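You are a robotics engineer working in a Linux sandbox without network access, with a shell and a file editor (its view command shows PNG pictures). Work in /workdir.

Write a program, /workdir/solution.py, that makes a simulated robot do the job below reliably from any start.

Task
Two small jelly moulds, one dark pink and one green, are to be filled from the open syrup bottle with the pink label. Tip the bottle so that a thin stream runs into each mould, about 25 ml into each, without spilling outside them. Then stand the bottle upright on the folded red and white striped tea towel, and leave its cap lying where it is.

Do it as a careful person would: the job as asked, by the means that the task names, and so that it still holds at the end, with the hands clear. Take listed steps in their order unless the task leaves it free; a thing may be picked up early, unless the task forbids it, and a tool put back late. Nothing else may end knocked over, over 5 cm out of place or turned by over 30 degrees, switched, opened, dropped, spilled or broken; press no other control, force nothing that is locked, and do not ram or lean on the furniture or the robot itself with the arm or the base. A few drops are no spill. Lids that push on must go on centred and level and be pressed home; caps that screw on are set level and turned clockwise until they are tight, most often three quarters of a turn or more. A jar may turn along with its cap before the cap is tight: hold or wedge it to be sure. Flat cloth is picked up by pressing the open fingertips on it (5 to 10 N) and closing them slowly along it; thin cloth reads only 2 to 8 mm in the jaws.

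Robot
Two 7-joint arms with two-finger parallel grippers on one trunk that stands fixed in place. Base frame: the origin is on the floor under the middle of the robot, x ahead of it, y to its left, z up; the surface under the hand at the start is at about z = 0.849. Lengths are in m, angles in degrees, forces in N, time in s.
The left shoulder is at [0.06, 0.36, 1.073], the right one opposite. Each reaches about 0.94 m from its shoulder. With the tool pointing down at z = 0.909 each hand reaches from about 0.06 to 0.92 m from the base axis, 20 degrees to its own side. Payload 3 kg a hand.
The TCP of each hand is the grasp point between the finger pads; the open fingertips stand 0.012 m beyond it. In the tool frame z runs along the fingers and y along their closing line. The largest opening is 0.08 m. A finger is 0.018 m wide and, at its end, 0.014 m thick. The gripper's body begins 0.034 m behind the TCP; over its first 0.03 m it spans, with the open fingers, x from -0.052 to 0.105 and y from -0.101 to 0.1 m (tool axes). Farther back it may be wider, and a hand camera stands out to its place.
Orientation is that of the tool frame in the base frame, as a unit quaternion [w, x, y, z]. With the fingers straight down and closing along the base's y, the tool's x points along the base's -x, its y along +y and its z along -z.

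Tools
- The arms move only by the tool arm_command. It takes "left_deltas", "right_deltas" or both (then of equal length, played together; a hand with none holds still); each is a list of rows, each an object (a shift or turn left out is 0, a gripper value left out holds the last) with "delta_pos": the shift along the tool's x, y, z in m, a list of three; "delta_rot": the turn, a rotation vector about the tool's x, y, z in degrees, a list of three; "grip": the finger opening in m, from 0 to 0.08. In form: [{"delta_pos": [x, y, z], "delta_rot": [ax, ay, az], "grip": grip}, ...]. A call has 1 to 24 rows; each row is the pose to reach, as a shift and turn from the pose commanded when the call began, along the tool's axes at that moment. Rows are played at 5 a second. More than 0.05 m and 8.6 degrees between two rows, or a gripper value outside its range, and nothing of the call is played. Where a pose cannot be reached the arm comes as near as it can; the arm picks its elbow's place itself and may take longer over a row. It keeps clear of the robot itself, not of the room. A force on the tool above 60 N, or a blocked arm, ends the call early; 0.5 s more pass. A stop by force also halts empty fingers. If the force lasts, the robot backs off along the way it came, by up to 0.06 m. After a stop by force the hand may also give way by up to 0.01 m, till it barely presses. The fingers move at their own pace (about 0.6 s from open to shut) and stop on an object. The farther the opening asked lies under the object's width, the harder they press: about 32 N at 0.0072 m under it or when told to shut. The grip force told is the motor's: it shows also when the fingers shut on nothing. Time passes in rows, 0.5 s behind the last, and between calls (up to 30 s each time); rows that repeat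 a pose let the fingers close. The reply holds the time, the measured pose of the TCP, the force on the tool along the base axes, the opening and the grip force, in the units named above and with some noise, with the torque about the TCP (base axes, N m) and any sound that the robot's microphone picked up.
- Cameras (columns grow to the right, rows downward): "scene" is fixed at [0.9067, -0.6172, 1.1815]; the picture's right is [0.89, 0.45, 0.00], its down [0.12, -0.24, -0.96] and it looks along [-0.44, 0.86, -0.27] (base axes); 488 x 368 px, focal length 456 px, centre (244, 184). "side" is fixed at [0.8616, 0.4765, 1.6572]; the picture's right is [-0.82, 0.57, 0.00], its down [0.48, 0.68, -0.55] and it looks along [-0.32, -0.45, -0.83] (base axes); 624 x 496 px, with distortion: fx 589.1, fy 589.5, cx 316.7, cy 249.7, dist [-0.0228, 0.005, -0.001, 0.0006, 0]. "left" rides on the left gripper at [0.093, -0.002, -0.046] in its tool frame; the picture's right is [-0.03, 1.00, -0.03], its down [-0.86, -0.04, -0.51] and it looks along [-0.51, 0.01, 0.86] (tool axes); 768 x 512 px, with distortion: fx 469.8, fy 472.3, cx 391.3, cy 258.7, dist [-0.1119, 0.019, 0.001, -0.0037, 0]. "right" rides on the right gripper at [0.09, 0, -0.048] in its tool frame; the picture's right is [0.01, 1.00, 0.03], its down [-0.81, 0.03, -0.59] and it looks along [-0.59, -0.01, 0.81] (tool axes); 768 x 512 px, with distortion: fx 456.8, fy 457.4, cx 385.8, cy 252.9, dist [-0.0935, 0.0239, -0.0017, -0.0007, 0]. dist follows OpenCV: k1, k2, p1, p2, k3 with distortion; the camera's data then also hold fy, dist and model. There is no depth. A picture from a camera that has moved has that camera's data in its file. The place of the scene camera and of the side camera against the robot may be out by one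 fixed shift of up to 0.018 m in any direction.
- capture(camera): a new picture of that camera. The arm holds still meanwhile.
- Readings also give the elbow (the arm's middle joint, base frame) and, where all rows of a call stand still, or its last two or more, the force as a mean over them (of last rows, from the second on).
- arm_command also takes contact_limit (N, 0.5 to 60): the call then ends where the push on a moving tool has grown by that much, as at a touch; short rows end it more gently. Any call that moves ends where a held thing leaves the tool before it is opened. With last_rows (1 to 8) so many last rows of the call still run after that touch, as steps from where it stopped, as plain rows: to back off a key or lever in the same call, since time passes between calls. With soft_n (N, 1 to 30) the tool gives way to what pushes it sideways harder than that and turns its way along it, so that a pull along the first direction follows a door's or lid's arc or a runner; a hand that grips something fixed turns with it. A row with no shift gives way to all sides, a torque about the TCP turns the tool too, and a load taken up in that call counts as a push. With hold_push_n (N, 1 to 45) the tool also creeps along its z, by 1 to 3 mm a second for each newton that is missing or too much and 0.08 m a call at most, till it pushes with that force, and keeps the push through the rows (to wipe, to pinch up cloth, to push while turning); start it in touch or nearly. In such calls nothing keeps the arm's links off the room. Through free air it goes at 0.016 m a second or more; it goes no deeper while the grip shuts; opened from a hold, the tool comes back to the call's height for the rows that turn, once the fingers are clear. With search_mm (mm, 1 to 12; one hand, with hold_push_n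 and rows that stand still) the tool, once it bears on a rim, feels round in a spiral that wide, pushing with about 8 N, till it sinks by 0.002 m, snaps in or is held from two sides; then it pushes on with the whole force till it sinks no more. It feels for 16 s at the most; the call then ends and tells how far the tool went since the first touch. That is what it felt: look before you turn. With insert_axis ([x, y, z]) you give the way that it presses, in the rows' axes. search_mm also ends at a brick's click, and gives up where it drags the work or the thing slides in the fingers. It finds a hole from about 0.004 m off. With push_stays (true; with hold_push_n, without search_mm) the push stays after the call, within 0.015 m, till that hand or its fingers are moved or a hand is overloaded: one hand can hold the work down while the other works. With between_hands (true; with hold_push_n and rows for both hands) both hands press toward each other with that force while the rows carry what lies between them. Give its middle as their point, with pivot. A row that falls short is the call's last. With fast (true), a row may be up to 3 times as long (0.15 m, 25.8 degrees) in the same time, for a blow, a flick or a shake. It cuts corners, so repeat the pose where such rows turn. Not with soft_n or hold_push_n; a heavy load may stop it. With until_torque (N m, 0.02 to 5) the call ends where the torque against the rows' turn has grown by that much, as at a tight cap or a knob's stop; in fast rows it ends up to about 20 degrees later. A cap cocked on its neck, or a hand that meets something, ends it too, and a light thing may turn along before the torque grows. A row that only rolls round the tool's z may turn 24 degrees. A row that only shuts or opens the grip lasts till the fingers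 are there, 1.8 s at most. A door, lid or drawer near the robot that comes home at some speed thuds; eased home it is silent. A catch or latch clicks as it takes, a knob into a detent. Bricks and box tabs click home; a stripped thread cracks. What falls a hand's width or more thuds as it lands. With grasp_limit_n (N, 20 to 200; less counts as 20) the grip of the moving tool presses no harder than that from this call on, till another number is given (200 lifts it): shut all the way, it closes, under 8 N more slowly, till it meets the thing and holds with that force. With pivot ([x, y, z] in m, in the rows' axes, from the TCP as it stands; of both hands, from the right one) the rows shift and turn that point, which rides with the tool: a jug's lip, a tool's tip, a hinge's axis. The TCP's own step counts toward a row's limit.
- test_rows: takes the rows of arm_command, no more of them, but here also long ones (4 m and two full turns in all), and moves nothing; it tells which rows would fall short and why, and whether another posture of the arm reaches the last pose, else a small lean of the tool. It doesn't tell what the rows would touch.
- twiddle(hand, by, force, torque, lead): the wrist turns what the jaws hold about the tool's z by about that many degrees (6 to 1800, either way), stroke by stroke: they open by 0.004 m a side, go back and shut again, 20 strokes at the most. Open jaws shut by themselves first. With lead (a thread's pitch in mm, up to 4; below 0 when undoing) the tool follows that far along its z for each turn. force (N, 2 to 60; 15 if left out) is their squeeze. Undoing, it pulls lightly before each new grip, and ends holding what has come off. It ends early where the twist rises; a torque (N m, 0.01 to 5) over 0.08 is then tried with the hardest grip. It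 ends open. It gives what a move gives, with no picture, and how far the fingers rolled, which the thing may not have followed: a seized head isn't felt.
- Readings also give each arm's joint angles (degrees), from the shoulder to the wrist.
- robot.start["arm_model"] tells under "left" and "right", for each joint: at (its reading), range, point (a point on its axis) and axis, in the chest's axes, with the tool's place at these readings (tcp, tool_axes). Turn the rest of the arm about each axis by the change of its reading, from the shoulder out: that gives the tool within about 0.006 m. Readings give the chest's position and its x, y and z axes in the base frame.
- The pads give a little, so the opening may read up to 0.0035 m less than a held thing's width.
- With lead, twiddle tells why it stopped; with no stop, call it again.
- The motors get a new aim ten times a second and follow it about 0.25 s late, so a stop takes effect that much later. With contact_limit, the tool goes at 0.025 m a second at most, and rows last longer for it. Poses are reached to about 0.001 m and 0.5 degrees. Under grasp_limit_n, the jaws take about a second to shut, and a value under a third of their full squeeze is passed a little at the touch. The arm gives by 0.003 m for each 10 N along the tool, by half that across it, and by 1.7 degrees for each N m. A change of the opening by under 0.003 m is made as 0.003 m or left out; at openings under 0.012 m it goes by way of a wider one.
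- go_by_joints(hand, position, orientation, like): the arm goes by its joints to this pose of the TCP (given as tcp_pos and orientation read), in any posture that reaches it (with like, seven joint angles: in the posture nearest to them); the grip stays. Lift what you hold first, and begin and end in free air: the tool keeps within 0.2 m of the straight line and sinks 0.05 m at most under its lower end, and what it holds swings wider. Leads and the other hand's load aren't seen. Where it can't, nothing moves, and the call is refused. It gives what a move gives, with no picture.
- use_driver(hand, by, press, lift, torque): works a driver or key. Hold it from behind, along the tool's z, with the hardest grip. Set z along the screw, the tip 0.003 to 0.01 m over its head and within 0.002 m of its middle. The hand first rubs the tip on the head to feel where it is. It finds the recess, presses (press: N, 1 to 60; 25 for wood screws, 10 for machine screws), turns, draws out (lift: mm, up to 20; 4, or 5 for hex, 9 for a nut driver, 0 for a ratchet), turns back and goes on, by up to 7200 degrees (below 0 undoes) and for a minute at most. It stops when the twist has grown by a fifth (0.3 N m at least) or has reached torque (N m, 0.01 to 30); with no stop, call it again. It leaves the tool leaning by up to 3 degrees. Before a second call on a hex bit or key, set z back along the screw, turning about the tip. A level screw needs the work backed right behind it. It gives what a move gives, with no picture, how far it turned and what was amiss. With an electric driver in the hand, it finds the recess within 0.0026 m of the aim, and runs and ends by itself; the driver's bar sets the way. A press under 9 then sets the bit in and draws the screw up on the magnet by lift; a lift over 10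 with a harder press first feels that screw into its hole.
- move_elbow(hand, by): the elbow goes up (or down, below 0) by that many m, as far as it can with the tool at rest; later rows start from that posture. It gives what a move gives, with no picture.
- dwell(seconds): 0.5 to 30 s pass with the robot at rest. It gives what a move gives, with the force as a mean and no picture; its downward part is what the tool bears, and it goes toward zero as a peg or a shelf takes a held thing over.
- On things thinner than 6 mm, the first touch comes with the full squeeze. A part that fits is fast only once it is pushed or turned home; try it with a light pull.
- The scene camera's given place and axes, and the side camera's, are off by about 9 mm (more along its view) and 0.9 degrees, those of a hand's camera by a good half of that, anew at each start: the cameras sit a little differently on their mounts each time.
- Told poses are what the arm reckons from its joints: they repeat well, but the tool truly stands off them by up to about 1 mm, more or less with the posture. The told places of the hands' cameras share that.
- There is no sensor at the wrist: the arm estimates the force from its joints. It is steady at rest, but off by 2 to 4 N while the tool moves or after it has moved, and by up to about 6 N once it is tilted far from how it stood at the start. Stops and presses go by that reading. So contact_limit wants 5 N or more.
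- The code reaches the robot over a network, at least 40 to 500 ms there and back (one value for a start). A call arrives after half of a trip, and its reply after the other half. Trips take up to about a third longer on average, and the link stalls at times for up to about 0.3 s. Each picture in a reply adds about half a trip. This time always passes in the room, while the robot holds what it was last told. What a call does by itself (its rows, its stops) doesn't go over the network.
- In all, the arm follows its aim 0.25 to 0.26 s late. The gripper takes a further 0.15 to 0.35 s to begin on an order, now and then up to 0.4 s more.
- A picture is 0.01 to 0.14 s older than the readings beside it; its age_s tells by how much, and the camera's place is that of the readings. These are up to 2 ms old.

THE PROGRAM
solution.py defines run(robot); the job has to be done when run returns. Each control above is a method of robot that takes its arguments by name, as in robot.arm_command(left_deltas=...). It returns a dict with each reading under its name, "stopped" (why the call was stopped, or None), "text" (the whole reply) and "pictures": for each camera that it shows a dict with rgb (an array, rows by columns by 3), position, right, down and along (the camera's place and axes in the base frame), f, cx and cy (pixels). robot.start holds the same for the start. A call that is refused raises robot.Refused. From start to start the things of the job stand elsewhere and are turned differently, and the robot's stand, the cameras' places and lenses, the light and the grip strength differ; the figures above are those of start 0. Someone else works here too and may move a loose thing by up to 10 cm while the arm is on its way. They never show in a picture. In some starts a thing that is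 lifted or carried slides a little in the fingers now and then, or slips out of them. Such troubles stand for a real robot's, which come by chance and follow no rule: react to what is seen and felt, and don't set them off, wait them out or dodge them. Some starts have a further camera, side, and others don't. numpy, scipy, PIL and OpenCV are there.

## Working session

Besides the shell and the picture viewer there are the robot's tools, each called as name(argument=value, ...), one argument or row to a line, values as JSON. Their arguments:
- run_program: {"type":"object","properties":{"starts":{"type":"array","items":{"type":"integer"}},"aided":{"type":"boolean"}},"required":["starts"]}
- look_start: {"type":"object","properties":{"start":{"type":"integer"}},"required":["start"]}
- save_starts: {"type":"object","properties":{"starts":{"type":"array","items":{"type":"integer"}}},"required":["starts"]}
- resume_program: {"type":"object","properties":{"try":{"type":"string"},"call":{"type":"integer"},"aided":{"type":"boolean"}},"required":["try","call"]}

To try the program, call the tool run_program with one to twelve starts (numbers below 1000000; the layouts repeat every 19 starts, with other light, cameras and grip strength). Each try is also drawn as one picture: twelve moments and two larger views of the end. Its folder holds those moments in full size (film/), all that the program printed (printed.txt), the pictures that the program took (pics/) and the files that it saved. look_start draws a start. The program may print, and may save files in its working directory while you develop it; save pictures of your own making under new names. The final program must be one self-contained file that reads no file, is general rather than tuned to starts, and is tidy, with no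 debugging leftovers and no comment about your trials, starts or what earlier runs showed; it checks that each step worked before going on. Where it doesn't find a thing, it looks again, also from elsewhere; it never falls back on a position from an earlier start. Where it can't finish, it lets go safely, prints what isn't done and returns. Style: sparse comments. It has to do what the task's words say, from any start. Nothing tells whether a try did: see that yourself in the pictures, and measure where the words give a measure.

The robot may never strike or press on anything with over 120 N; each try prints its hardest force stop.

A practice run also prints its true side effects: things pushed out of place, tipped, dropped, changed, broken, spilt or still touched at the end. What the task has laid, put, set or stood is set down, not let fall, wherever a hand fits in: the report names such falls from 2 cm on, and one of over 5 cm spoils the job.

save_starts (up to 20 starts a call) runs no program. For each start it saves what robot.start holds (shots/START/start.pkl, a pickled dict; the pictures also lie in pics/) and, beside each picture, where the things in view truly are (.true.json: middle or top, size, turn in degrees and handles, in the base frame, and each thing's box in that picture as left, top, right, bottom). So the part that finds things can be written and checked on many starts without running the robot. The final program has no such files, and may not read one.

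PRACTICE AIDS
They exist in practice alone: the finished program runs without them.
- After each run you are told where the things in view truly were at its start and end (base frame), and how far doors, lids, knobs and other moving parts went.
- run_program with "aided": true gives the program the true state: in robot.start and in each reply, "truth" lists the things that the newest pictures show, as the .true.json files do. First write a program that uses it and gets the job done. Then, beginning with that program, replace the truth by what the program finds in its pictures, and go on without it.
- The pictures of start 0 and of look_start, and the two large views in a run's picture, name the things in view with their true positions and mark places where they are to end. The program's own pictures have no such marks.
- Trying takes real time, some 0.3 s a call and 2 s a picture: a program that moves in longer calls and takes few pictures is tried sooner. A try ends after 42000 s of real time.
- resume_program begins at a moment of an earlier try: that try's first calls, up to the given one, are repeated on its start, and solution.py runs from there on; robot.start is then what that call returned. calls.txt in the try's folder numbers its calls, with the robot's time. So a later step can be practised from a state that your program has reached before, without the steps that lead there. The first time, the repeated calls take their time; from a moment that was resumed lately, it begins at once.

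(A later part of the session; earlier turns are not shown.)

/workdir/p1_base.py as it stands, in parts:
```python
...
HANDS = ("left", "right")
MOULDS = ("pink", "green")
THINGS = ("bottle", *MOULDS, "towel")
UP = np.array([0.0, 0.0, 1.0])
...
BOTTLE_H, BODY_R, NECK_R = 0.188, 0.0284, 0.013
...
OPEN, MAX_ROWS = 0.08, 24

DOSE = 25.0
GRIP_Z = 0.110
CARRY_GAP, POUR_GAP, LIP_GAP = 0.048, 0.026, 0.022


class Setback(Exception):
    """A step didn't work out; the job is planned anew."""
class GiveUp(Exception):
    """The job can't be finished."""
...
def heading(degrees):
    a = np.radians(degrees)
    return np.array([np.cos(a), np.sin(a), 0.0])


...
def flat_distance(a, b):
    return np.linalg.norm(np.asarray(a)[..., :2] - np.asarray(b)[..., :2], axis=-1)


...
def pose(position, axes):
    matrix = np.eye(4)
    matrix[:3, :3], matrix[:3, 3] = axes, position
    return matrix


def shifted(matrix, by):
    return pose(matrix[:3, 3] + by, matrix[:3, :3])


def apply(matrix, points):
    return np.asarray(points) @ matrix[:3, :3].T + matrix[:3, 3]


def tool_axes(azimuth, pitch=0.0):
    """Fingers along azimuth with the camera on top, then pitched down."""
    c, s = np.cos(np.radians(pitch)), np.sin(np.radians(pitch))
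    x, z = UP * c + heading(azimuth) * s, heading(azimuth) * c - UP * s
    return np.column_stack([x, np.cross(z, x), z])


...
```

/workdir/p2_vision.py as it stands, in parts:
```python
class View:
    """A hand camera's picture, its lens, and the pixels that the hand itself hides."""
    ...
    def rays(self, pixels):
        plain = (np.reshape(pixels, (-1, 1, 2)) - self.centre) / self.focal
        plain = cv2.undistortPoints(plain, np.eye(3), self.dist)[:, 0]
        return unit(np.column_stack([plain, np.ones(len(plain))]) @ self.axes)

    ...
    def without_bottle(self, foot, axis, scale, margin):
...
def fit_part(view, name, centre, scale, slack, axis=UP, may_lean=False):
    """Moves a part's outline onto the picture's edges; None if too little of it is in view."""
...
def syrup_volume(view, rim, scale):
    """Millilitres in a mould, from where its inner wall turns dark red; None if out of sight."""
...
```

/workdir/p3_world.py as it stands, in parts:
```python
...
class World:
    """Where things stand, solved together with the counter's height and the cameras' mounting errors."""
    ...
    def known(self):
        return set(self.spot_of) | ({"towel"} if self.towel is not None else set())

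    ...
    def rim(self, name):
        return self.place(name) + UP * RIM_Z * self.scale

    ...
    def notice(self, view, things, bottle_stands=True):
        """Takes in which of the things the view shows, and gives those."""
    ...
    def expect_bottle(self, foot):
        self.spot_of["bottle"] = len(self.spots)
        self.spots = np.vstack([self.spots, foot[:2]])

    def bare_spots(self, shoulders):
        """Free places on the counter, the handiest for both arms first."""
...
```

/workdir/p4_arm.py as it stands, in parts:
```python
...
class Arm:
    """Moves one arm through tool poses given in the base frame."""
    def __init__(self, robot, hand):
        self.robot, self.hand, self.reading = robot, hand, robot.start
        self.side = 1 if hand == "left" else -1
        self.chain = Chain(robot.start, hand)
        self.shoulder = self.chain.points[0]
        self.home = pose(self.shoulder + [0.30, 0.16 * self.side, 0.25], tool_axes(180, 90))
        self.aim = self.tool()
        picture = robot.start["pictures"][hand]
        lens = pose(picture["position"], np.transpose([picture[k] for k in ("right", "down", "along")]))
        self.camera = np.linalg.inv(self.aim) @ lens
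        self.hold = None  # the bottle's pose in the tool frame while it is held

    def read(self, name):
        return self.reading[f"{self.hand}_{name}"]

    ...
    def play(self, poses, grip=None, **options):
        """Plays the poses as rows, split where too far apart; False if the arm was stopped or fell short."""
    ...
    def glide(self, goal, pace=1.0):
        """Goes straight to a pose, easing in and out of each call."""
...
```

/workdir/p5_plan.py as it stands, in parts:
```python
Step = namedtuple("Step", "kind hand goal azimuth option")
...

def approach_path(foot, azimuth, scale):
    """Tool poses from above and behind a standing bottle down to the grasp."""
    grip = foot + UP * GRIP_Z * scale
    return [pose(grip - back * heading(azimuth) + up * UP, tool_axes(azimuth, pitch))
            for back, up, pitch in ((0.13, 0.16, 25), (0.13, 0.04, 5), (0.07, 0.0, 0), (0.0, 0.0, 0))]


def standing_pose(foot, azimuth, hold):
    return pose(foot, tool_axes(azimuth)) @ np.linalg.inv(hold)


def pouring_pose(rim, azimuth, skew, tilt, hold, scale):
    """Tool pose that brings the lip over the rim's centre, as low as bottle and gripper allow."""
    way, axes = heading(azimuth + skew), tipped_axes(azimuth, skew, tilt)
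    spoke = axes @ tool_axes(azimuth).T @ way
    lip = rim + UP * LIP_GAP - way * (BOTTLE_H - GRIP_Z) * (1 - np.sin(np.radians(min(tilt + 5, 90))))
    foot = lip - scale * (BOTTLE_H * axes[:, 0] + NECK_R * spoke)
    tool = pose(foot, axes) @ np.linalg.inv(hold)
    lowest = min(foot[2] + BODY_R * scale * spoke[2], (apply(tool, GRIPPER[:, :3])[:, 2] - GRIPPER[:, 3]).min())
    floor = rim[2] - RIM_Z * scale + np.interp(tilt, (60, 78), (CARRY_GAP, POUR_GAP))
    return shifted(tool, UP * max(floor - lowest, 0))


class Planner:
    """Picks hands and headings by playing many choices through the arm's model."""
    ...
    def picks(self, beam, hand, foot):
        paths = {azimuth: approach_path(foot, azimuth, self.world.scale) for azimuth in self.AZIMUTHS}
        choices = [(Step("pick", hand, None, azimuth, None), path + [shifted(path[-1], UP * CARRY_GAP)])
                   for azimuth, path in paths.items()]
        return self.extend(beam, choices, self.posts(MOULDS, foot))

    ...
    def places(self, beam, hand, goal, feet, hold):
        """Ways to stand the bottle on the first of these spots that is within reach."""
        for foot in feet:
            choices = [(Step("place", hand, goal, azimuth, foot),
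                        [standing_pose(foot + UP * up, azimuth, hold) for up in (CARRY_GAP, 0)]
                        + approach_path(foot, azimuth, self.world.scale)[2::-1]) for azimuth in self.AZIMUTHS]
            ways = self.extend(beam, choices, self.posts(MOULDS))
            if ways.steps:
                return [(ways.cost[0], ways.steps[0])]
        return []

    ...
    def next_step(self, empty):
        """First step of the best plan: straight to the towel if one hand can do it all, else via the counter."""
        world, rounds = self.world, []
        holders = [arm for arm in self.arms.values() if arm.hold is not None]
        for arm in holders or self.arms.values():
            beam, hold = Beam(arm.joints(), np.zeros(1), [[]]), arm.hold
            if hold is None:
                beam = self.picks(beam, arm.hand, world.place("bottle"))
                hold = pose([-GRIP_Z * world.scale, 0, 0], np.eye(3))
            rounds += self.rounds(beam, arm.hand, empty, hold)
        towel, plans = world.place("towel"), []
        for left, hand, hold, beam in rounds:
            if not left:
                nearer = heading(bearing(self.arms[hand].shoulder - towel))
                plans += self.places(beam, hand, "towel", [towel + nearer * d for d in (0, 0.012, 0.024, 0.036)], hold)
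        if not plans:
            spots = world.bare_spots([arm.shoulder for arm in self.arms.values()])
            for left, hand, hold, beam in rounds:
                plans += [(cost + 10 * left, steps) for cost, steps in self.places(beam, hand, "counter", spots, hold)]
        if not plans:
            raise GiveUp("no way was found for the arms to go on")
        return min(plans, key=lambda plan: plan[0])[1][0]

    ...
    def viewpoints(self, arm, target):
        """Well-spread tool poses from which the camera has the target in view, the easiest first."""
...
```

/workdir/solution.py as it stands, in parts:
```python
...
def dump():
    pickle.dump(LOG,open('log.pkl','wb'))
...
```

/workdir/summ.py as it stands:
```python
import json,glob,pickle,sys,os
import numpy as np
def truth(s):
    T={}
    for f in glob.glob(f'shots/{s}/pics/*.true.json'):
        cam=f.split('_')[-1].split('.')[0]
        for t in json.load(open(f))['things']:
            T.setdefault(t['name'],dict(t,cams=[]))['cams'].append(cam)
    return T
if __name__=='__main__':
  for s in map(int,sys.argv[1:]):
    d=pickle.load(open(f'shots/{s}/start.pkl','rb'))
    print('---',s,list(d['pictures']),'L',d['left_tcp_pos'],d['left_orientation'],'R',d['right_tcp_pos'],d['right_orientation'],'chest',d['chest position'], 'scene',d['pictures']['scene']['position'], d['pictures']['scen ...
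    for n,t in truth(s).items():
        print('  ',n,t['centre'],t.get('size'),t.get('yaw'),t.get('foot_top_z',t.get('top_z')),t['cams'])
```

View /workdir/v/geo.png

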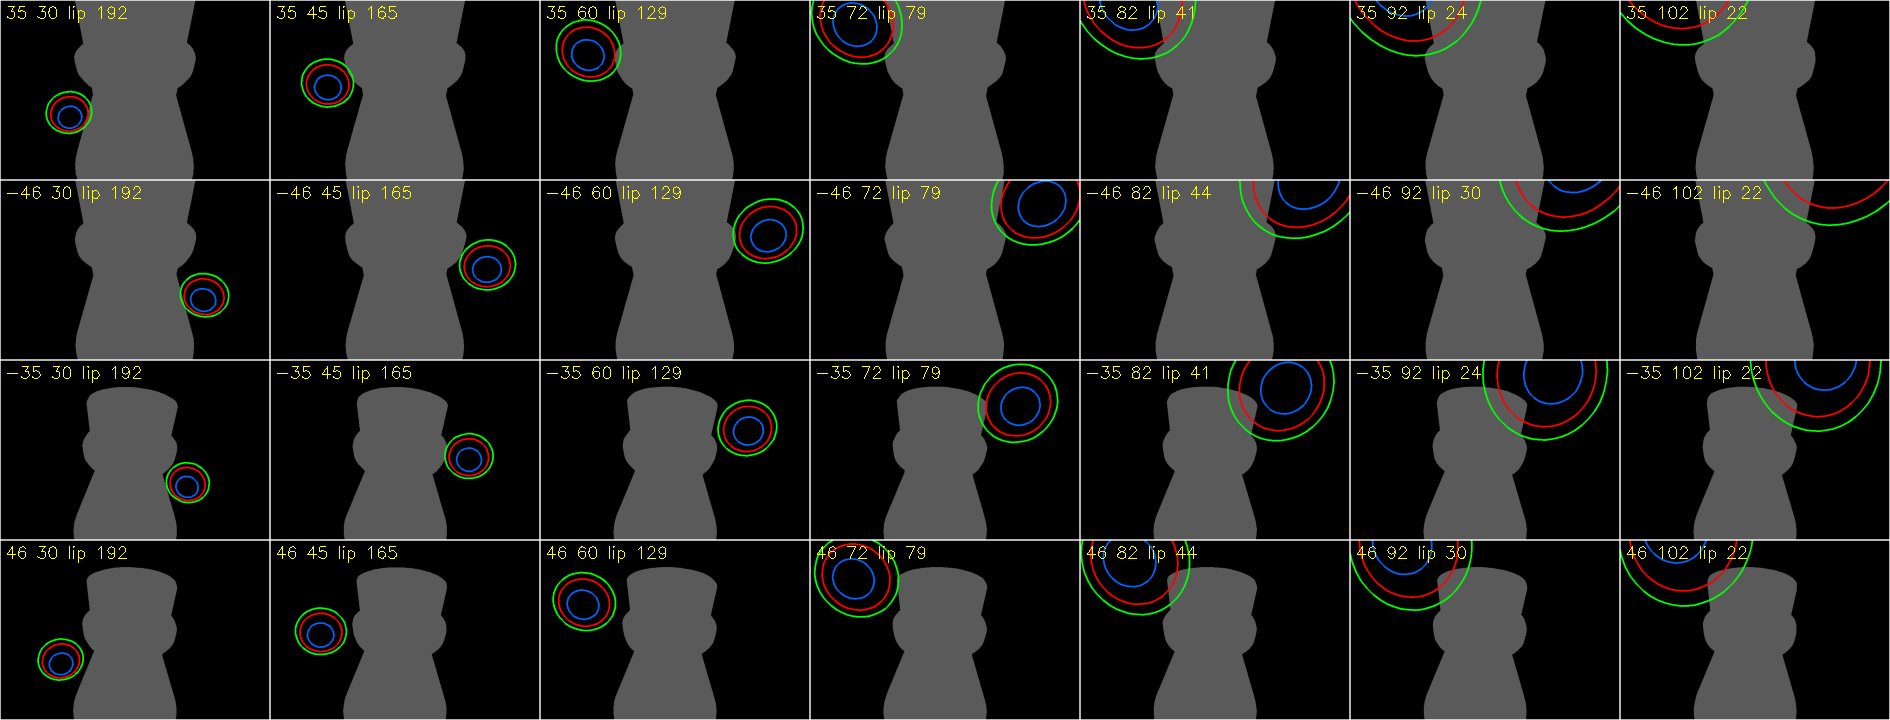

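```bash
cd /workdir && python3 - <<'E'
s=open('/workdir/p5_plan.py').read()
s=s.replace('''def approach_path(foot, azimuth, scale):
    """Tool poses from above and behind a standing bottle down to the grasp."""
    grip = foot + UP * GRIP_Z * scale
    return [pose(grip - back * heading(azimuth) + up * UP, tool_axes(azimuth, pitch))
            for back, up, pitch in ((0.13, 0.16, 25), (0.13, 0.04, 5), (0.07, 0.0, 0), (0.0, 0.0, 0))]
''','''def approach_path(grip, azimuth):
    """Tool poses from above and behind a standing bottle down to the grasp."""
    return [pose(grip - back * heading(azimuth) + up * UP, tool_axes(azimuth, pitch))
            for back, up, pitch in ((0.13, 0.17, 25), (0.13, 0.06, 5), (0.07, 0.015, 0), (0.0, 0.0, 0))]
''')
s=s.replace("way * (BOTTLE_H - GRIP_Z) *","way * (BOTTLE_H + hold[0, 3]) *")
s=s.replace("approach_path(foot, azimuth, self.world.scale) for azimuth in self.AZIMUTHS}","approach_path(foot + UP * self.arms[hand].grip_z, azimuth) for azimuth in self.AZIMUTHS}")
s=s.replace('''            choices = [(Step("place"''','''            grip = foot + UP * self.arms[hand].grip_z
            choices = [(Step("place"''').replace("approach_path(foot, azimuth, self.world.scale)[2::-1]","approach_path(grip, azimuth)[2::-1]")
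s=s.replace("pose([-GRIP_Z * world.scale, 0, 0], np.eye(3))","pose([-arm.grip_z, 0, 0], np.eye(3))")
open('/workdir/p5_plan.py','w').write(s)
s=open('/workdir/p1_base.py').read()
s=s.replace("GRIP_Z = 0.110\n","")
open('/workdir/p1_base.py','w').write(s)
s=open('/workdir/p4_arm.py').read()
s=s.replace('''        picture = robot.start["pictures"][hand]
        lens = pose(picture["position"], np.transpose([picture[k] for k in ("right", "down", "along")]))
        self.camera = np.linalg.inv(self.aim) @ lens
''','''        view = View(robot.start["pictures"][hand], hand, np.zeros(6))
        self.camera = np.linalg.inv(self.aim) @ pose(view.position, view.axes.T)
        # Grip just high enough for the camera to see the mould under the lip.
        top = view.rays([view.centre[0], 0])[0] @ self.aim[:3, :3]
        self.grip_z = np.clip(BOTTLE_H - 0.003 - self.camera[0, 3] - 0.09 * top[0] / top[2], 0.096, 0.110)
''')
open('/workdir/p4_arm.py','w').write(s)
E
cat > p6_job.py <<'E'
def look_holding(arm, world, measure=True):
    """A view past the held bottle; on the way, checks that it is still there and how it sits."""
    if arm.read("opening") < 0.015:
        arm.hold = None
        raise Setback("the bottle has left the fingers")
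    view, tool = arm.view(world), arm.tool()
    bottle = find_held(view, tool @ arm.hold, world.scale) if measure else None
    if bottle is not None:
        arm.hold = np.linalg.inv(tool) @ bottle
    bottle = tool @ arm.hold
    return view.without_bottle(bottle[:3, 3], bottle[:3, 0], world.scale, 0.001)


class Pour:
    """Tips the held bottle over one mould while the same hand's camera reads the level."""

    LOOK_TILT, DRY_TILT, LAST_TILT = 50, 74, 114
    ML_PER_DEGREE, DRAIN_TIME = 10.0, 6.0

    def __init__(self, arm, world, step):
        self.arm, self.world, self.step = arm, world, step
        self.planned = self.rim = world.rim(step.goal)
        self.tilt = 0.0

    def pose_at(self, tilt):
        return pouring_pose(self.rim, self.step.azimuth, self.step.option, tilt, self.arm.hold, self.world.scale)

    def tip(self, tilt, per_row=6.0, wait_rows=0):
        tilts = np.linspace(self.tilt, tilt, int(abs(tilt - self.tilt) / per_row) + 2)
        self.tilt = tilt
        if not self.arm.play([self.pose_at(t) for t in [tilts[0]] * wait_rows + list(tilts[1:])]):
            raise Setback("the arm was held up while tipping the bottle")

    def inspect(self, tilt):
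        """Centres on the mould from a tilt that doesn't pour, and gives the millilitres in it."""
        self.tip(tilt)
        view, name = look_holding(self.arm, self.world), self.step.goal
        if not self.world.notice(view, [name], bottle_stands=False):
            raise Setback(f"the {name} mould isn't where it was", name)
        if flat_distance(self.world.rim(name), self.planned) > 0.02:
            raise Setback(f"the {name} mould has moved")
        self.rim = self.world.rim(name)
        return self.gauge(view)

    def gauge(self, view):
        name = self.step.goal
        fit = fit_part(view, name, self.rim, self.world.scale, 0.004)
        if fit is None or fit.quality < 0.4 or np.linalg.norm(fit.centre - self.rim) > 0.009:
            raise Setback(f"the {name} mould isn't under the lip", name)
        volume = syrup_volume(view, fit.centre, self.world.scale)
        if volume is None:
            raise Setback(f"the level in the {name} mould is out of sight")
        return volume

    def fill(self, first_tilt, volume):
        """Feeds a thin stream till the dose is reached; gives the tilt at which it ended."""
        self.tip(first_tilt, per_row=4.0)
        start, log = volume, []
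        while self.tilt < self.LAST_TILT and len(log) < 80:
            volume = max(self.gauge(look_holding(self.arm, self.world, measure=False)), volume - 1)
            log.append((self.arm.reading["clock"], volume))
            times, volumes = np.transpose(log[-3:])
            cycle = max(np.ptp(times[-2:]), 0.8)
            flow = max(volume - np.interp(times[-1] - 2, times, volumes), 0) / 2
            missing = DOSE - volume - flow * (0.5 + 0.5 * cycle)
            if missing < flow * cycle + 0.3:
                last_tilt = self.tilt
                self.tip(self.DRY_TILT, 7.0, int(np.clip(missing / max(flow, 0.1), 0, cycle) * 5))
                return last_tilt
            if volume < start + 1:
                more = min(1.0 * cycle, 1.5)
            else:
                wanted = np.clip(0.25 * missing, 1.3, 2.8)
                more = (flow + (wanted - flow) * self.DRAIN_TIME / 3) * min(cycle, 1.8) / self.ML_PER_DEGREE
            self.tip(self.tilt + np.clip(more, -2.0, 1.5))
        return self.tilt


class Job:
    def __init__(self, robot):
        self.robot, self.world = robot, World()
        self.arms = {hand: Arm(robot, hand) for hand in HANDS}
        self.planner = Planner(self.arms, self.world)
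        self.empty, self.on_towel = set(MOULDS), False
        self.first_tilt, self.sighted_in = 82.0, set()

    def work(self):
        self.survey()
        for _ in range(24):
            step = self.planner.next_step(self.empty)
            arm = self.arms[step.hand]
            try:
                {"pick": self.pick, "pour": self.pour, "place": self.place}[step.kind](arm, step)
            except Setback as setback:
                print(f"Planning anew: {setback.args[0]}.")
                self.recover(arm, *setback.args[1:])
            if self.on_towel:
                return
        raise GiveUp("too many steps went wrong")

    def survey(self):
        world = self.world
        views = [arm.view(world, self.robot.start["pictures"][arm.hand]) for arm in self.arms.values()]
        for arm in self.arms.values():
            self.go_home(arm)
        views += [arm.view(world) for arm in self.arms.values()]
        self.study(views)
        for (ahead, aside, yaw), arm in product(SURVEY, self.arms.values()):
            if world.known() == set(THINGS):
                return
            arm.glide(pose(arm.home[:3, 3] + [ahead, aside * arm.side, 0], tool_axes(180 + yaw * arm.side, 90)))
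            self.study([arm.view(world)])
            arm.glide(arm.home)
        if world.known() != set(THINGS):
            raise GiveUp("not found: " + ", ".join(sorted(set(THINGS) - world.known())))

    def study(self, views):
        """The moulds give the counter's height, which the search for the other things needs."""
        world, height_known = self.world, self.world.table is not None
        world.overviews += views
        for view in views:
            world.notice(view, MOULDS)
        for view in views if height_known else world.overviews:
            world.notice(view, ["bottle", "towel"])

    def go_home(self, arm):
        rise = arm.home[2, 3] - 0.1 - arm.aim[2, 3]
        if rise > 0.02:
            arm.glide(shifted(arm.aim, UP * rise))
        arm.glide(arm.home)

    def look_for(self, arm, thing, views=1):
        """Looks at the thing's last known place from several sides; False if it stays unseen."""
        back, holding, seen = arm.aim, arm.hold is not None, 0
        stands = all(other.hold is None for other in self.arms.values())
        for goal in self.planner.viewpoints(arm, self.world.place(thing))[:4]:
            arm.glide(goal)
            view = look_holding(arm, self.world) if holding else arm.view(self.world)
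            seen += thing in self.world.notice(view, THINGS if stands else THINGS[1:], stands)
            arm.glide(back)
            if seen == views:
                break
        return seen > 0

    def find_again(self, arm, thing):
        if not any(self.look_for(other, thing) for other in sorted(self.arms.values(), key=lambda a: a is not arm)):
            raise GiveUp(f"lost from sight: {thing}")

    def recover(self, arm, lost=None):
        if arm.hold is None:
            arm.grip(OPEN)
            if flat_distance(arm.aim[:3, 3], self.world.place("bottle")) < 0.06 or lost is None:
                arm.glide(shifted(arm.aim, -0.07 * arm.aim[:3, 2]), 0.6)
            self.go_home(arm)
            lost = "bottle"
        if lost:
            self.find_again(arm, lost)

    def pick(self, arm, step):
        world = self.world
        if arm.hand not in self.sighted_in:
            # Views from two sides show how this hand's camera sits on its mount.
            self.sighted_in.add(arm.hand)
            if not self.look_for(arm, "bottle", views=2):
                raise Setback("the bottle isn't where it was", "bottle")
            return
        planned = world.place("bottle")
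        for stage, pace in enumerate((1.0, 0.8, 0.6, 0.5)):
            arm.glide(approach_path(world.place("bottle") + UP * arm.grip_z, step.azimuth)[stage], pace)
            if stage < 3:
                seen = world.notice(arm.view(world), THINGS[:3] if stage == 0 else ["bottle"])
                if "bottle" not in seen or flat_distance(world.place("bottle"), planned) > 0.02:
                    raise Setback("the bottle isn't where it was", "bottle")
        arm.grip(0.0, grasp_limit_n=SQUEEZE)
        if abs(arm.read("opening") + 0.002 - 2 * BODY_R * world.scale) > 0.007:
            raise Setback("the fingers didn't close on the bottle")
        arm.hold = pose([-arm.grip_z, 0, 0], np.eye(3))
        arm.glide(shifted(arm.aim, UP * CARRY_GAP), 0.4)
        look_holding(arm, world)

    def pour(self, arm, step):
        pour = Pour(arm, self.world, step)
        arm.glide(pour.pose_at(0), 0.8)
        try:
            volume = pour.inspect(Pour.LOOK_TILT)
            for _ in range(3):
                if volume > DOSE - 2.5:
                    break
                pour.inspect(65)
                self.first_tilt = max(self.first_tilt, pour.fill(self.first_tilt, volume) - 2.5)
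                pour.tip(Pour.DRY_TILT)
                volume = pour.inspect(Pour.LOOK_TILT)
        finally:
            if arm.hold is not None:
                pour.tip(0)
        if volume < DOSE - 5:
            raise GiveUp(f"only {volume:.0f} ml ran into the {step.goal} mould")
        print(f"The {step.goal} mould holds about {volume:.1f} ml.")
        self.empty.discard(step.goal)

    def place(self, arm, step):
        world, foot = self.world, step.option
        arm.glide(standing_pose(np.append(foot[:2], world.table + CARRY_GAP), step.azimuth, arm.hold), 0.8)
        if step.goal == "towel":
            planned = world.place("towel")
            self.find_again(arm, "towel")
            if flat_distance(world.place("towel"), planned) > 0.015:
                raise Setback("the towel isn't where it was")
        look_holding(arm, world)
        above = standing_pose(foot + UP * 0.02, step.azimuth, arm.hold)
        arm.glide(above, 0.5)
        touched = not arm.play([shifted(above, -UP * d) for d in np.linspace(0.003, 0.036, 12)], contact_limit=7)
        foot = (arm.tool() @ arm.hold)[:3, 3]
        if not touched or abs(foot[2] + 0.003 - step.option[2]) > 0.009:
            arm.glide(shifted(above, UP * 0.025), 0.5)
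            raise Setback(f"the bottle didn't come to rest on the {step.goal}")
        arm.glide(shifted(arm.aim, UP * 0.001))
        arm.grip(OPEN)
        arm.hold = None
        world.expect_bottle(foot)
        arm.glide(shifted(arm.aim, -0.05 * arm.aim[:3, 2]), 0.5)
        for goal in approach_path(foot + UP * arm.grip_z, step.azimuth)[1::-1]:
            arm.glide(goal)
        seen = world.notice(arm.view(world), ["bottle", "towel"])
        self.go_home(arm)
        if "bottle" not in seen:
            self.find_again(arm, "bottle")
        self.on_towel = step.goal == "towel" and flat_distance(world.place("bottle"), world.towel) < 0.055

    def let_go(self):
        """Stands a held bottle on the nearest known surface and takes the hands away."""
        for arm in self.arms.values():
            if arm.hold is None:
                self.go_home(arm)


def run(robot):
    job = Job(robot)
    try:
        job.work()
        print("Done: both moulds are filled and the bottle stands on the towel.")
    except (GiveUp, Setback, robot.Refused) as trouble:
        undone = [f"the {name} mould isn't filled" for name in sorted(job.empty)] + ["the bottle isn't on the towel"]
        print(f"Not done ({trouble.args[0]}): {', '.join(undone)}.")
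        job.let_go()
E
python3 - <<'E'
s=open('/workdir/p1_base.py').read()
s=s.replace("DOSE = 25.0\n","DOSE, SQUEEZE = 25.0, 45\n")
s=s.replace("0.048, 0.026, 0.022\n","""0.048, 0.026, 0.022
# Places to search from, as (ahead, outward, outward yaw) from a hand's home.
SURVEY = ((0.08, -0.22, -30), (-0.04, 0, 55), (0.2, -0.12, 0), (0.16, -0.26, -85), (0.14, 0.05, 100), (0.2, 0.1, -60))
""")
open('/workdir/p1_base.py','w').write(s)
E
cat > devwrap.py <<'E'


import pickle, time, traceback
np.set_printoptions(precision=1, suppress=True, linewidth=200)
LOG, TRUE, NOW = [], {}, {}
NAMES = {'table rose syrup bottle': 'bottle', 'pink jelly mould': 'pink', 'green jelly mould': 'green', 'folded tea towel': 'towel'}
def P(*a): print(f"{NOW.get('clock', 0):6.1f} {time.time() - NOW['t0']:5.0f}", *a, flush=True)
class Spy:
    def __init__(s, robot): s.r, s.start, s.Refused = robot, robot.start, robot.Refused; s.take(robot.start); NOW['n'] = 0
    def take(s, r):
        for t in r.get('truth') or []:
            if t['name'] in NAMES:
                n = NAMES[t['name']]
                if n in TRUE and not (n == 'bottle' and NOW.get('held')) and flat_distance(t['centre'], TRUE[n]['centre']) > 0.003: P('TRUE MOVE', n, (np.array(t['centre']) - TRUE[n]['centre']) * 1000)
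                TRUE[n] = t
        if 'clock' in r: NOW['clock'] = r['clock']; NOW['last'] = {k: v for k, v in r.items() if k not in ('pictures', 'text', 'truth')}
        if r.get('stopped'): P('STOPPED', r['stopped'])
    def __getattr__(s, name):
        def call(**kw):
            r = getattr(s.r, name)(**kw); NOW['n'] += 1; s.take(r)
            if name == 'capture':
                p = dict(r['pictures'][kw['camera']]); p['rgb'] = cv2.imencode('.png', p['rgb'])[1]; j = NOW['job']; a = j.arms[kw['camera']]
                LOG.append(dict(n=NOW['n'], hand=kw['camera'], picture=p, last=NOW['last'], true=dict(TRUE), fix=j.world.fixes[a.hand], hold=a.hold, tool=a.tool(), table=j.world.table, scale=j.world.scale, places={k: j.world.place(k) for k in j.world.known()}, step=NOW.get('step')))
            return r
        return call
def wrap(cls, name, after):
    f = getattr(cls, name)
    def g(s, *a, **k):
        r = f(s, *a, **k); after(s, r, *a); return r
    setattr(cls, name, g)
def err(w, n): return (w.place(n)[:2] - TRUE[n]['centre'][:2]) * 1000 if n in TRUE else w.place(n)[:2] * 1000
def on_notice(w, seen, view, things, *a):
    z = [TRUE[n]['foot_top_z'][0] for n in MOULDS if n in TRUE] or [0]
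    P(f'#{len(LOG) - 1}', view.hand[0], *[f'{n}{err(w, n)}' if n in seen else f'-{n}' for n in things], f'z{1000 * ((w.table or 0) - z[0]):.1f} s{w.scale:.3f} n{len(w.spots)}', w.fixes[view.hand] * 1000)
wrap(World, 'notice', on_notice)
def on_step(p, step, *a): NOW['step'] = tuple(step); P('STEP', f"call {NOW['n']}", *step[:4], step[4] if step.kind != 'place' else step[4] * 1000)
wrap(Planner, 'next_step', on_step)
wrap(Job, '__init__', lambda j, r, *a: NOW.update(job=j))
wrap(Pour, 'gauge', lambda p, v, *a: P(f'#{len(LOG) - 1} tilt {p.tilt:.2f} real {np.degrees(np.arccos((p.arm.tool() @ p.arm.hold)[2, 0])):.2f} V {v:.1f}'))
def on_grip(a, r, o): NOW['held'] = o == 0; P('grip', a.read('opening'), a.read('grip_force'), 'z', round(a.grip_z, 4), a.read('force'), 'foot', None if a.hold is None else ((a.tool() @ a.hold)[2, 3] - NOW['job'].world.table) * 1000); TRUE.pop('bottle', 0)
wrap(Arm, 'grip', on_grip)
_find_held = find_held
def find_held(view, expected, scale):
    b = _find_held(view, expected, scale); a = NOW['job'].arms[view.hand]
    h = None if b is None else np.linalg.inv(a.tool()) @ b
    P(f'#{len(LOG) - 1} held', *(['NONE'] if b is None else [apply(h, [a.grip_z, 0, 0]) * 1000, np.degrees(h[1:3, 0])]), a.read('opening'))
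    return b
if DRY:
    def dry_fill(s, first, volume):
        s.tip(DRY); s.gauge(look_holding(s.arm, s.world, False)); s.done = True
        return 0
    Pour.fill = dry_fill; Pour.DRY_TILT = min(DRY, Pour.DRY_TILT); _inspect = Pour.inspect
    Pour.inspect = lambda s, t: 25.0 if getattr(s, 'done', 0) else _inspect(s, t)
_run = run
def run(robot):
    LOG.clear(); TRUE.clear(); NOW.clear(); NOW['t0'] = time.time()
    try: _run(Spy(robot))
    except Exception: print(traceback.format_exc())
    finally: P('END'); pickle.dump(LOG, open('log.pkl', 'wb'))
E
cat > build.sh <<'E'
#!/bin/bash
# build.sh final | build.sh dev <dry tilt or 0>
cd /workdir
cat p1_base.py p2_vision.py p3_world.py p4_arm.py p5_plan.py p6_job.py > solution.py
if [ "$1" = dev ]; then echo -e "\n\nDRY = $2" >> solution.py; cat devwrap.py >> solution.py; fi
python3 -c "import solution"
E
chmod +x build.sh; ./build.sh dev 66
cat > t13.py <<'E'
from solution import *
import pickle,types,time
from summ import truth
N={v:k for k,v in NAMES.items()}
for s in range(0,38):
    d=pickle.load(open(f'shots/{s}/start.pkl','rb')); T=truth(s); j=Job(types.SimpleNamespace(start=d)); w=j.world; t0=time.time()
    j.study([a.view(w,d['pictures'][a.hand]) for a in j.arms.values()]); z0,z1=T[N['bottle']]['foot_top_z']
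    print(s,*[f"{n}{(w.place(n)[:2]-T[N[n]]['centre'][:2])*1000}" if n in w.known() else '-'+n for n in THINGS],f'z{((w.table or 0)-z0)*1000:.0f} s{w.scale-(z1-z0)/.188:.3f} n{len(w.spots)}',round(time.time()-t0,1))
    if s in (7,9,13,14) and len(w.known())==4: print([np.round(x[:2]*1000) for x in w.bare_spots([a.shoulder for a in j.arms.values()])],time.time()-t0)
E
python3 t13.py
```

```text
Traceback (most recent call last):
  File "/workdir/t13.py", line 7, in <module>
    j.study([a.view(w,d['pictures'][a.hand]) for a in j.arms.values()]); z0,z1=T[N['bottle']]['foot_top_z']
    ~~~~~~~^^^^^^^^^^^^^^^^^^^^^^^^^^^^^^^^^^^^^^^^^^^^^^^^^^^^^^^^^^^^
  File "/workdir/solution.py", line 995, in study
    world.notice(view, MOULDS)
    ~~~~~~~~~~~~^^^^^^^^^^^^^^
  File "/workdir/solution.py", line 1150, in g
    r = f(s, *a, **k); after(s, r, *a); return r
                       ~~~~~^^^^^^^^^^
  File "/workdir/solution.py", line 1155, in on_notice
    P(f'#{len(LOG) - 1}', view.hand[0], *[f'{n}{err(w, n)}' if n in seen else f'-{n}' for n in things], f'z{1000 * ((w.table or 0) - z[0]):.1f} s{w.scale:.3f} n{len(w.spots)}', w.fixes[view.hand] * 1000)
    ~^^^^^^^^^^^^^^^^^^^^^^^^^^^^^^^^^^^^^^^^^^^^^^^^^^^^^^^^^^^^^^^^^^^^^^^^^^^^^^^^^^^^^^^^^^^^^^^^^^^^^^^^^^^^^^^^^^^^^^^^^^^^^^^^^^^^^^^^^^^^^^^^^^^^^^^^^^^^^^^^^^^^^^^^^^^^^^^^^^^^^^^^^^^^^^^^^^^^^^
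  File "/workdir/solution.py", line 1128, in P
    def P(*a): print(f"{NOW.get('clock', 0):6.1f} {time.time() - NOW['t0']:5.0f}", *a, flush=True)
                                                                 ~~~^^^^^^
KeyError: 't0'
```

```bash
cd /workdir && wc -l p*.py && sed -i 's/^from solution import \*/import solution; solution.P=lambda *a:0\nfrom solution import */' t13.py && python3 t13.py
```

```text
  135 p1_base.py
  288 p2_vision.py
  146 p3_world.py
  114 p4_arm.py
  190 p5_plan.py
  245 p6_job.py
 1118 total
0 bottle[ 9.8 -6.7] pink[4.6 4.9] green[ 9.2 -9.2] towel[-1.2 -6.6] z-15 s0.015 n3 0.2
1 -bottle pink[ -2.5 -12.5] green[-5.4  5.8] towel[-22.    7.2] z7 s0.002 n2 0.2
2 bottle[-6.2  0.9] pink[-6.9  1.5] green[-6.6  1.2] towel[-18.3  -8.8] z5 s-0.002 n3 0.2
3 -bottle -pink -green -towel z-864 s-0.000 n0 0.0
4 bottle[-2.5  3.1] pink[ 3.9 -1.6] green[ 2.5 -3.8] towel[-5.4 -7.4] z-1 s0.017 n3 0.2
5 bottle[-3.4 -2.3] pink[-3.  1.] green[-2.9  4.4] towel[-15.  -10.8] z2 s-0.012 n3 0.2
6 bottle[-4.2 -4.5] pink[-5.1 -4.2] green[-3.7 -3. ] towel[-20.  -22.6] z7 s-0.003 n3 0.2
7 -bottle pink[-10.4  -8.6] green[-4.1 -5.8] towel[-19.8  -0.2] z2 s-0.021 n2 0.2
8 bottle[-3.5  2.8] pink[-9.1 -8.7] green[-1.6  0.6] towel[-38.    3.5] z3 s-0.013 n3 0.2
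9 bottle[-3.  -0.5] pink[-3.6  2.8] green[-5.4  1.3] towel[-20.5 -10.2] z12 s-0.007 n3 0.2
[array([581., 100.]), array([671.,  40.]), array([731., -20.]), array([ 701., -110.])] 0.25229954719543457
10 bottle[-9.5 -3.1] pink[-11.7  -4. ] green[ 6.  -6.3] towel[-12.8  -7.3] z6 s-0.010 n3 0.2
11 -bottle pink[-2.2 -1.7] green[-1.4 -2.1] towel[-17.4  -1.4] z0 s-0.000 n2 0.2
12 bottle[ 3.1 -4.9] pink[ 2.  -6.4] -green towel[-9.4 -2.6] z-1 s0.016 n2 0.2
13 -bottle pink[-24.6 -11.7] green[-15.8  -0.2] towel[-36.3  -6.4] z17 s-0.016 n2 0.2
14 -bottle pink[-0.2  3.2] green[-1.3 -6.8] towel[-18.1 -19.5] z0 s-0.012 n2 0.2
15 -bottle pink[ 0.1 -5.6] green[ 0.4 -2.3] towel[-10.5  -8.9] z-2 s0.008 n2 0.2
16 bottle[ 0.6 -0.8] pink[ 2.3 -0.7] green[-3.2  5. ] towel[-10.4  -4. ] z-2 s-0.001 n3 0.2
17 bottle[5.3 6.4] pink[5.  4.5] green[ 4.4 -2.9] towel[ 5.4 -3. ] z-8 s0.017 n3 0.2
18 bottle[ 2.2 -5.9] pink[ 5.3 -4.3] green[ 5.1 -3.6] towel[-5.3  3.3] z-0 s-0.000 n3 0.2
19 bottle[ 1.8 -3.7] pink[-0.9 -2.7] green[ 1.6 -4.1] towel[-9.2  2.7] z2 s0.007 n3 0.2
20 -bottle -pink green[-2.5  8.1] towel[-12.2   4.9] z3 s0.000 n1 0.2
21 bottle[2.7 4.6] pink[2.4 3.5] green[3.1 3.3] towel[-5.9 -5.1] z-0 s0.012 n3 0.2
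22 bottle[2.4 2.7] pink[ 3.4 -3.3] green[ 1.6 -5.8] towel[-5.1  3. ] z2 s0.023 n3 0.2
23 bottle[2.2 0.4] pink[ 3.4 -2.4] green[ 5.5 -2.9] towel[-13.4   6.5] z-4 s0.004 n3 0.2
24 bottle[-5.6 -4. ] pink[-6.7  1.8] green[-5.1  3.6] towel[-30.2 -16.9] z6 s-0.017 n3 0.2
25 bottle[-6.6  0.2] pink[-6.2  1.1] green[-6.8 -0.4] towel[-23.9 -22.7] z-1 s0.006 n3 0.2
26 bottle[ 0.8 -2. ] pink[ 2.  -0.3] green[ 5.6 -0.3] towel[-7.4  3.1] z2 s-0.009 n3 0.2
27 bottle[-11.1   5.7] -pink green[-4.9 -3.8] towel[-42.6   4.6] z7 s-0.018 n2 0.2
28 bottle[1.3 0.4] pink[0.8 0.9] green[-0.   0.3] towel[-12.8   6.9] z-0 s0.005 n3 0.2
29 bottle[ 3.5 -5.3] pink[ 2.7 -4.4] green[ 2.4 -4. ] towel[-16.1  -2.9] z-8 s0.003 n3 0.2
30 bottle[4.6 1.4] pink[3.9 1.1] green[4.  1.1] towel[-5.4 -0.7] z-7 s0.014 n3 0.2
31 -bottle pink[ 6.2 -0.9] -green towel[-4.6  5.7] z-4 s0.016 n1 0.2
32 bottle[ 2.7 -0.4] pink[2.7 1.1] green[0.3 0.1] towel[-8.9 -2.6] z-6 s0.007 n3 0.2
33 -bottle pink[3.3 2.2] green[11.4 -4.5] towel[-4.1 -5.1] z-10 s0.016 n2 0.2
34 -bottle pink[ 0.7 -0.6] green[ 0.1 -3.8] towel[-10.6  -5.4] z-7 s0.016 n2 0.2
35 bottle[-5.1  1.2] pink[-4.2  4.7] green[-4.1  7. ] towel[-12.4  -9.4] z7 s-0.015 n3 0.1
36 bottle[3.3 1.2] pink[ 2.5 -0.4] green[ 3.1 -1.5] towel[-5.4 -2.8] z-2 s0.013 n3 0.2
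37 bottle[ 1.4 -0.6] pink[3.6 1.6] -green towel[-11.9   8. ] z-1 s-0.000 n2 0.1
```

run_program(
  starts=[0,3,14],
  aided=true,
)

```text
start 0: the program ran to its end; ended at 131 s after 68 calls; force stops 0; side effects: none; picture: runs/009_start0/film.png
truly, at the start (base frame, m): table rose syrup bottle middle [0.65, 0.25, 0.941], turned -55.0 degrees; pink jelly mould middle [0.747, 0.237, 0.863], turned 60.0 degrees; green jelly mould middle [0.563, 0.198, 0.863], turned 0.0 degrees; folded tea towel middle [0.725, -0.144, 0.857]; lid middle [0.705, 0.321, 0.857], turned -153.0 degrees
truly, at the end (base frame, m): table rose syrup bottle middle [0.722, -0.149, 0.951], turned -118.0 degrees; pink jelly mould middle [0.747, 0.237, 0.863], turned 60.0 degrees; green jelly mould middle [0.563, 0.198, 0.863], turned 0.0 degrees; folded tea towel middle [0.725, -0.144, 0.857]
truly, parts that move: sink window first slat turns from 0 (shut) to 70 (open) degrees: 60 at the start, 60 to 60 on the way, 60 at the end; sink window second slat turns from 0 (shut) to 70 (open) degrees: 60 at the start, 60 to 60 on the way, 60 at the end
  3.5   2.4  -8.4   0.1  -4.7 -12.4]
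  37.4    66 #6 l bottle[ 0.4 -0.8] z0.3 s0.980 n3 [  3.4   2.3  -8.6   0.5  -5.  -12.8]
  41.4    74 grip 0.0534 32.4 z 0.096 [-1.2, -5.2, -2.3] foot None
  43.2    79 #7 held [-0.5  0.2  2. ] [0. 0.] 0.0531
  43.2    80 STEP call 22 pour left green 90 -46
  49.1    95 #8 held [-0.1  0.1  2.2] [-0.1  0.1] 0.0531
  49.1    95 #8 l green[ 0.7 -0.6] z0.3 s0.981 n3 [  3.3   2.2  -9.3   0.6  -5.4 -13.3]
  49.1    95 #8 tilt 50.00 real 50.03 V 0.0
  50.6   100 #9 held [0.2 0.3 1.5] [0.1 0.3] 0.0531
  50.6   100 #9 l green[ 0.6 -0.6] z0.3 s0.981 n3 [  3.3   2.1  -9.4   0.7  -5.4 -13.6]
  50.6   100 #9 tilt 65.00 real 65.25 V 0.0
  51.7   103 #10 tilt 66.00 real 66.08 V 0.0
The green mould holds about 25.0 ml.
  55.8   113 STEP call 31 pour left pink 60 35
  61.6   128 #11 held [-0.4  0.1  1.4] [ 0.1 -0. ] 0.0531
  61.6   128 #11 l pink[ 0.3 -0.4] z0.1 s0.982 n3 [  3.2   2.3  -9.6   0.1  -5.6 -13. ]
  61.6   128 #11 tilt 50.00 real 49.82 V 0.0
  63.3   133 #12 held [-0.6 -0.2  1. ] [ 0.1 -0.1] 0.0531
  63.3   133 #12 l pink[ 0.3 -0.3] z0.1 s0.982 n3 [  3.2   2.4  -9.6  -0.1  -5.7 -12.9]
  63.3   133 #12 tilt 65.00 real 64.98 V 0.0
  64.5   136 #13 tilt 66.00 real 66.09 V 0.0
The pink mould holds about 25.0 ml.
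  68.8   146 STEP call 40 place left towel 15 [ 710.  -157.1  864.8]
  74.9   160 #14 held [-0.5 -0.1  1.3] [-0.2 -0.3] 0.0531
  74.9   160 #14 l -pink -green towel[-1.8 -4.5] z0.1 s0.982 n3 [  3.2   2.4  -9.6  -0.1  -5.7 -12.9]
Planning anew: the towel isn't where it was.
  77.8   167 STEP call 44 place left towel 15 [ 723.2 -148.5  864.8]
  81.6   177 #15 held [-0.3  0.2  1.8] [-0.1 -0.3] 0.0531
  81.6   177 #15 l -pink -green towel[-0.9 -3.6] z0.1 s0.982 n3 [  3.2   2.4  -9.6  -0.1  -5.7 -12.9]
  84.5   186 #16 held [-0.3  0.1  1.1] [-0.1 -0.4] 0.0531
  88.9   201 STOPPED stopped in row 12 (left hand): the force on the tool changed by as much as was asked; the commanded pose now lies on the row's line, as far along as the tool got
  91.8   211 grip 0.08 0.1 z 0.096 [-0.9, -3.4, -5.7] foot 9.1951300926284
  96.8   220 #17 l -bottle towel[-0.7 -1. ] z0.1 s0.982 n4 [  3.2   2.4  -9.6  -0.1  -5.7 -12.9]
 111.8   244 #18 l -bottle -pink -green towel[-6.  11.2] z0.1 s0.982 n4 [  3.2   2.4  -9.6  -0.1  -5.7 -12.9]
 123.9   264 #19 l bottle[-1.7 -3.8] pink[ 0.3 -0.3] -green towel[-11.3  -3.3] z0.2 s0.982 n5 [  3.3   2.4  -9.5  -0.2  -5.3 -12.7]
Done: both moulds are filled and the bottle stands on the towel.
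 131.1   275 END

start 3: the program ran to its end; ended at 109 s after 61 calls; force stops 0; side effects: none; picture: runs/009_start3/film.png
truly, at the start (base frame, m): table rose syrup bottle middle [0.56, 0.218, 0.958], turned -66.0 degrees; pink jelly mould middle [0.581, -0.145, 0.878], turned -78.0 degrees; green jelly mould middle [0.595, -0.345, 0.878], turned 5.0 degrees; folded tea towel middle [0.872, 0.134, 0.872]
truly, at the end (base frame, m): table rose syrup bottle middle [0.856, 0.146, 0.968], turned -84.0 degrees; pink jelly mould middle [0.581, -0.145, 0.878], turned -78.0 degrees; green jelly mould middle [0.595, -0.345, 0.878], turned 5.0 degrees; folded tea towel middle [0.872, 0.134, 0.871]
truly, parts that move: sink window first slat turns from 0 (shut) to 70 (open) degrees: 60 at the start, 60 to 60 on the way, 60 at the end; sink window second slat turns from 0 (shut) to 70 (open) degrees: 60 at the start, 60 to 60 on the way, 60 at the end; sink window third slat turns from 0 (shut) to 70 (open) degrees: 60 at the start, 60 to 60 on the way, 60 at the end; sink window fourth slat turns from 0 (shut) to 70 (open) degrees: 60 at the start, 60 to 60 on the way, 60 at the end
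    25 #2 l bottle[-0.1 -0.8] -pink -green towel[-21.6   5.6] z0.8 s1.005 n3 [ 0.1 -1.  -0.8  4.2  3.7  1.6]
  21.8    38 #3 l bottle[-0.5 -0.8] pink[-0.5 -2.6] green[ 0.4 -0.6] towel[-9.8  6.3] z1.1 s1.004 n3 [ 0.3 -1.6 -0.9  5.3  4.3  1.1]
  26.8    47 STEP call 12 pick left None 60 None
  34.8    60 #4 l bottle[-0.7 -0.7] -pink -green z-0.5 s1.004 n3 [ 0.6 -2.8  0.6  5.6  5.1  0.5]
  36.8    64 #5 l bottle[-0.7 -0.5] z-0.5 s1.002 n3 [ 1.1 -3.2  1.2  6.5  6.  -0.1]
  38.6    69 #6 l bottle[-0.6 -0.4] z-0.6 s1.001 n3 [ 1.3 -3.6  1.5  7.5  6.3 -0.2]
  42.3    76 grip 0.0548 48.5 z 0.1062 [2.9, -2.9, 1.7] foot None
  44.0    80 #7 held [-0.3 -0.2  0.8] [0.1 0.1] 0.0548
  44.0    81 STEP call 23 pour left pink 0 46
  51.3    98 #8 held [-0.2 -0.2  0.6] [ 0.  -0.2] 0.0548
  51.3    98 #8 l pink[-0.4 -0.1] z-0.8 s1.000 n3 [ 1.4 -3.1  2.   5.8  6.2  1. ]
  51.3    98 #8 tilt 50.00 real 50.01 V 0.0
  52.6   102 #9 held [-0.3 -0.   1. ] [-0.1 -0.3] 0.0548
  52.6   102 #9 l pink[-0.3 -0.1] z-0.9 s1.000 n3 [ 1.4 -3.1  1.9  5.6  6.   1.1]
  52.6   102 #9 tilt 65.00 real 64.99 V 0.0
  53.5   105 #10 tilt 66.00 real 65.88 V 0.0
The pink mould holds about 25.0 ml.
  57.3   114 STEP call 32 pour left green -15 46
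  62.1   126 #11 held [-0.5  0.2  1.1] [-0.1 -0.3] 0.0548
  62.1   126 #11 l green[0.5 0.5] z-0.9 s1.001 n3 [ 1.3 -3.1  1.8  5.6  5.9  1.2]
  62.1   126 #11 tilt 50.00 real 50.07 V 0.0
  63.4   130 #12 held [-0.4 -0.2  0.8] [-0.  -0.3] 0.0548
  63.4   130 #12 l green[0.3 0.5] z-0.8 s1.001 n3 [ 1.3 -3.1  1.8  5.7  6.1  1.1]
  63.4   130 #12 tilt 65.00 real 64.92 V 0.0
  64.4   133 #13 tilt 66.00 real 66.04 V 0.0
The green mould holds about 25.0 ml.
  68.3   143 STEP call 41 place left towel 45 [862.2 140.3 879.2]
  77.6   166 #14 held [-0.5  0.5  1. ] [-0.2 -0.5] 0.0541
  77.6   166 #14 l -pink -green towel[-1.4 -0.4] z-0.8 s1.001 n3 [ 1.3 -3.1  1.8  5.7  6.1  1.1]
  80.3   174 #15 held [-1.   0.2  0.6] [-0.1 -0.3] 0.0541
  84.4   188 STOPPED stopped in row 12 (left hand): the force on the tool changed by as much as was asked; the commanded pose now lies on the row's line, as far along as the tool got
  87.1   201 grip 0.0801 0.0 z 0.1062 [1.8, -0.6, 0.3] foot 9.531082080686758
  91.7   211 #16 l -bottle towel[-3.4 -2.9] z-0.8 s1.001 n4 [ 1.3 -3.1  1.8  5.7  6.1  1.1]
 104.2   231 #17 l bottle[14.9 -7.4] -pink -green towel[-7.8  4.5] z-1.1 s1.002 n5 [ 1.4 -3.1  1.8  5.4  6.   1.3]
Done: both moulds are filled and the bottle stands on the towel.
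 108.6   237 END

start 14: the program ran to its end; ended at 38 s after 22 calls; force stops 0; side effects: rose syrup bottle is still touched; picture: runs/009_start14/film.png
truly, at the start (base frame, m): table rose syrup bottle middle [0.61, 0.496, 0.985], turned -32.0 degrees; pink jelly mould middle [0.749, 0.271, 0.903], turned 112.0 degrees; green jelly mould middle [0.925, -0.102, 0.903], turned -18.0 degrees; folded tea towel middle [0.937, 0.106, 0.897]
truly, at the end (base frame, m): table rose syrup bottle middle [0.611, 0.496, 1.033], turned -32.0 degrees; pink jelly mould middle [0.749, 0.271, 0.903], turned 112.0 degrees; green jelly mould middle [0.925, -0.102, 0.903], turned -18.0 degrees; folded tea towel middle [0.937, 0.106, 0.897]; lid middle [0.856, 0.33, 0.897], turned 131.0 degrees
   7.7    14 #1 l pink[-7.4  3.5] -green z10.0 s1.000 n1 [0. 0. 0. 0. 0. 0.]
   7.7    14 #1 r -pink green[-1.3 -6.8] z0.1 s1.009 n2 [-0.1  0.9 -1.2  1.7 -0.1 -0.2]
   7.7    14 #1 l pink[ 1.4 -0.4] green[-0.3 -3.5] z-0.2 s1.014 n2 [-1.6 -1.1  1.7  1.2  3.9  3.9]
   7.7    14 #1 r -pink -green z-0.2 s1.014 n2 [ 1.7  1.3 -1.5  2.4 -2.6  0.4]
   7.7    14 #1 l bottle[ 2.8 -0.5] towel[-16.5   8.4] z0.7 s1.016 n3 [-1.4 -1.4  1.9  2.3  5.   3.7]
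   7.7    14 #1 r -bottle towel[-16.2 -15.3] z0.7 s1.016 n3 [ 1.4  1.6 -1.8  2.9 -2.3  0.3]
   7.7    14 #1 l bottle[2.5 0. ] -towel z-0.2 s1.020 n3 [-1.3 -1.6  2.   2.6  4.2  4.7]
   7.7    15 #1 r -bottle towel[-15.7 -23. ] z-0.2 s1.020 n3 [ 1.3  1.7 -1.8  3.2 -2.2  0.2]
   7.7    15 STEP call 5 pick left None 105 None
  11.1    21 #2 l bottle[2. 1.] pink[2.  0.6] green[ 3.  -2.6] -towel z-2.4 s1.025 n3 [-1.7 -1.4  1.9 -0.3  2.3  8.1]
  17.1    31 #3 l bottle[0.1 0.7] pink[-0.8  0.6] -green -towel z-2.6 s1.026 n3 [-2.1 -2.2  0.6 -2.6  2.   8.7]
  21.0    37 STEP call 11 pick left None 105 None
  26.2    46 #4 l bottle[0.5 0.5] -pink -green z-1.5 s1.027 n3 [-2.8 -1.2 -0.3 -2.8  1.2  8.5]
  28.2    50 #5 l bottle[0.5 0.4] z-0.8 s1.026 n3 [-3.  -1.  -0.6 -2.6  1.   8.4]
  30.1    54 #6 l bottle[0.5 0.4] z-0.8 s1.026 n3 [-2.9 -1.  -0.7 -2.8  1.2  8.5]
  33.9    61 grip 0.0554 46.7 z 0.1025 [-0.7, -0.9, -0.2] foot None
  35.7    67 #7 held [-8.7 -0.5 -0.9] [ 2.6 13. ] 0.0554
Not done (no way was found for the arms to go on): the green mould isn't filled, the pink mould isn't filled, the bottle isn't on the towel.
  37.6    72 END
```

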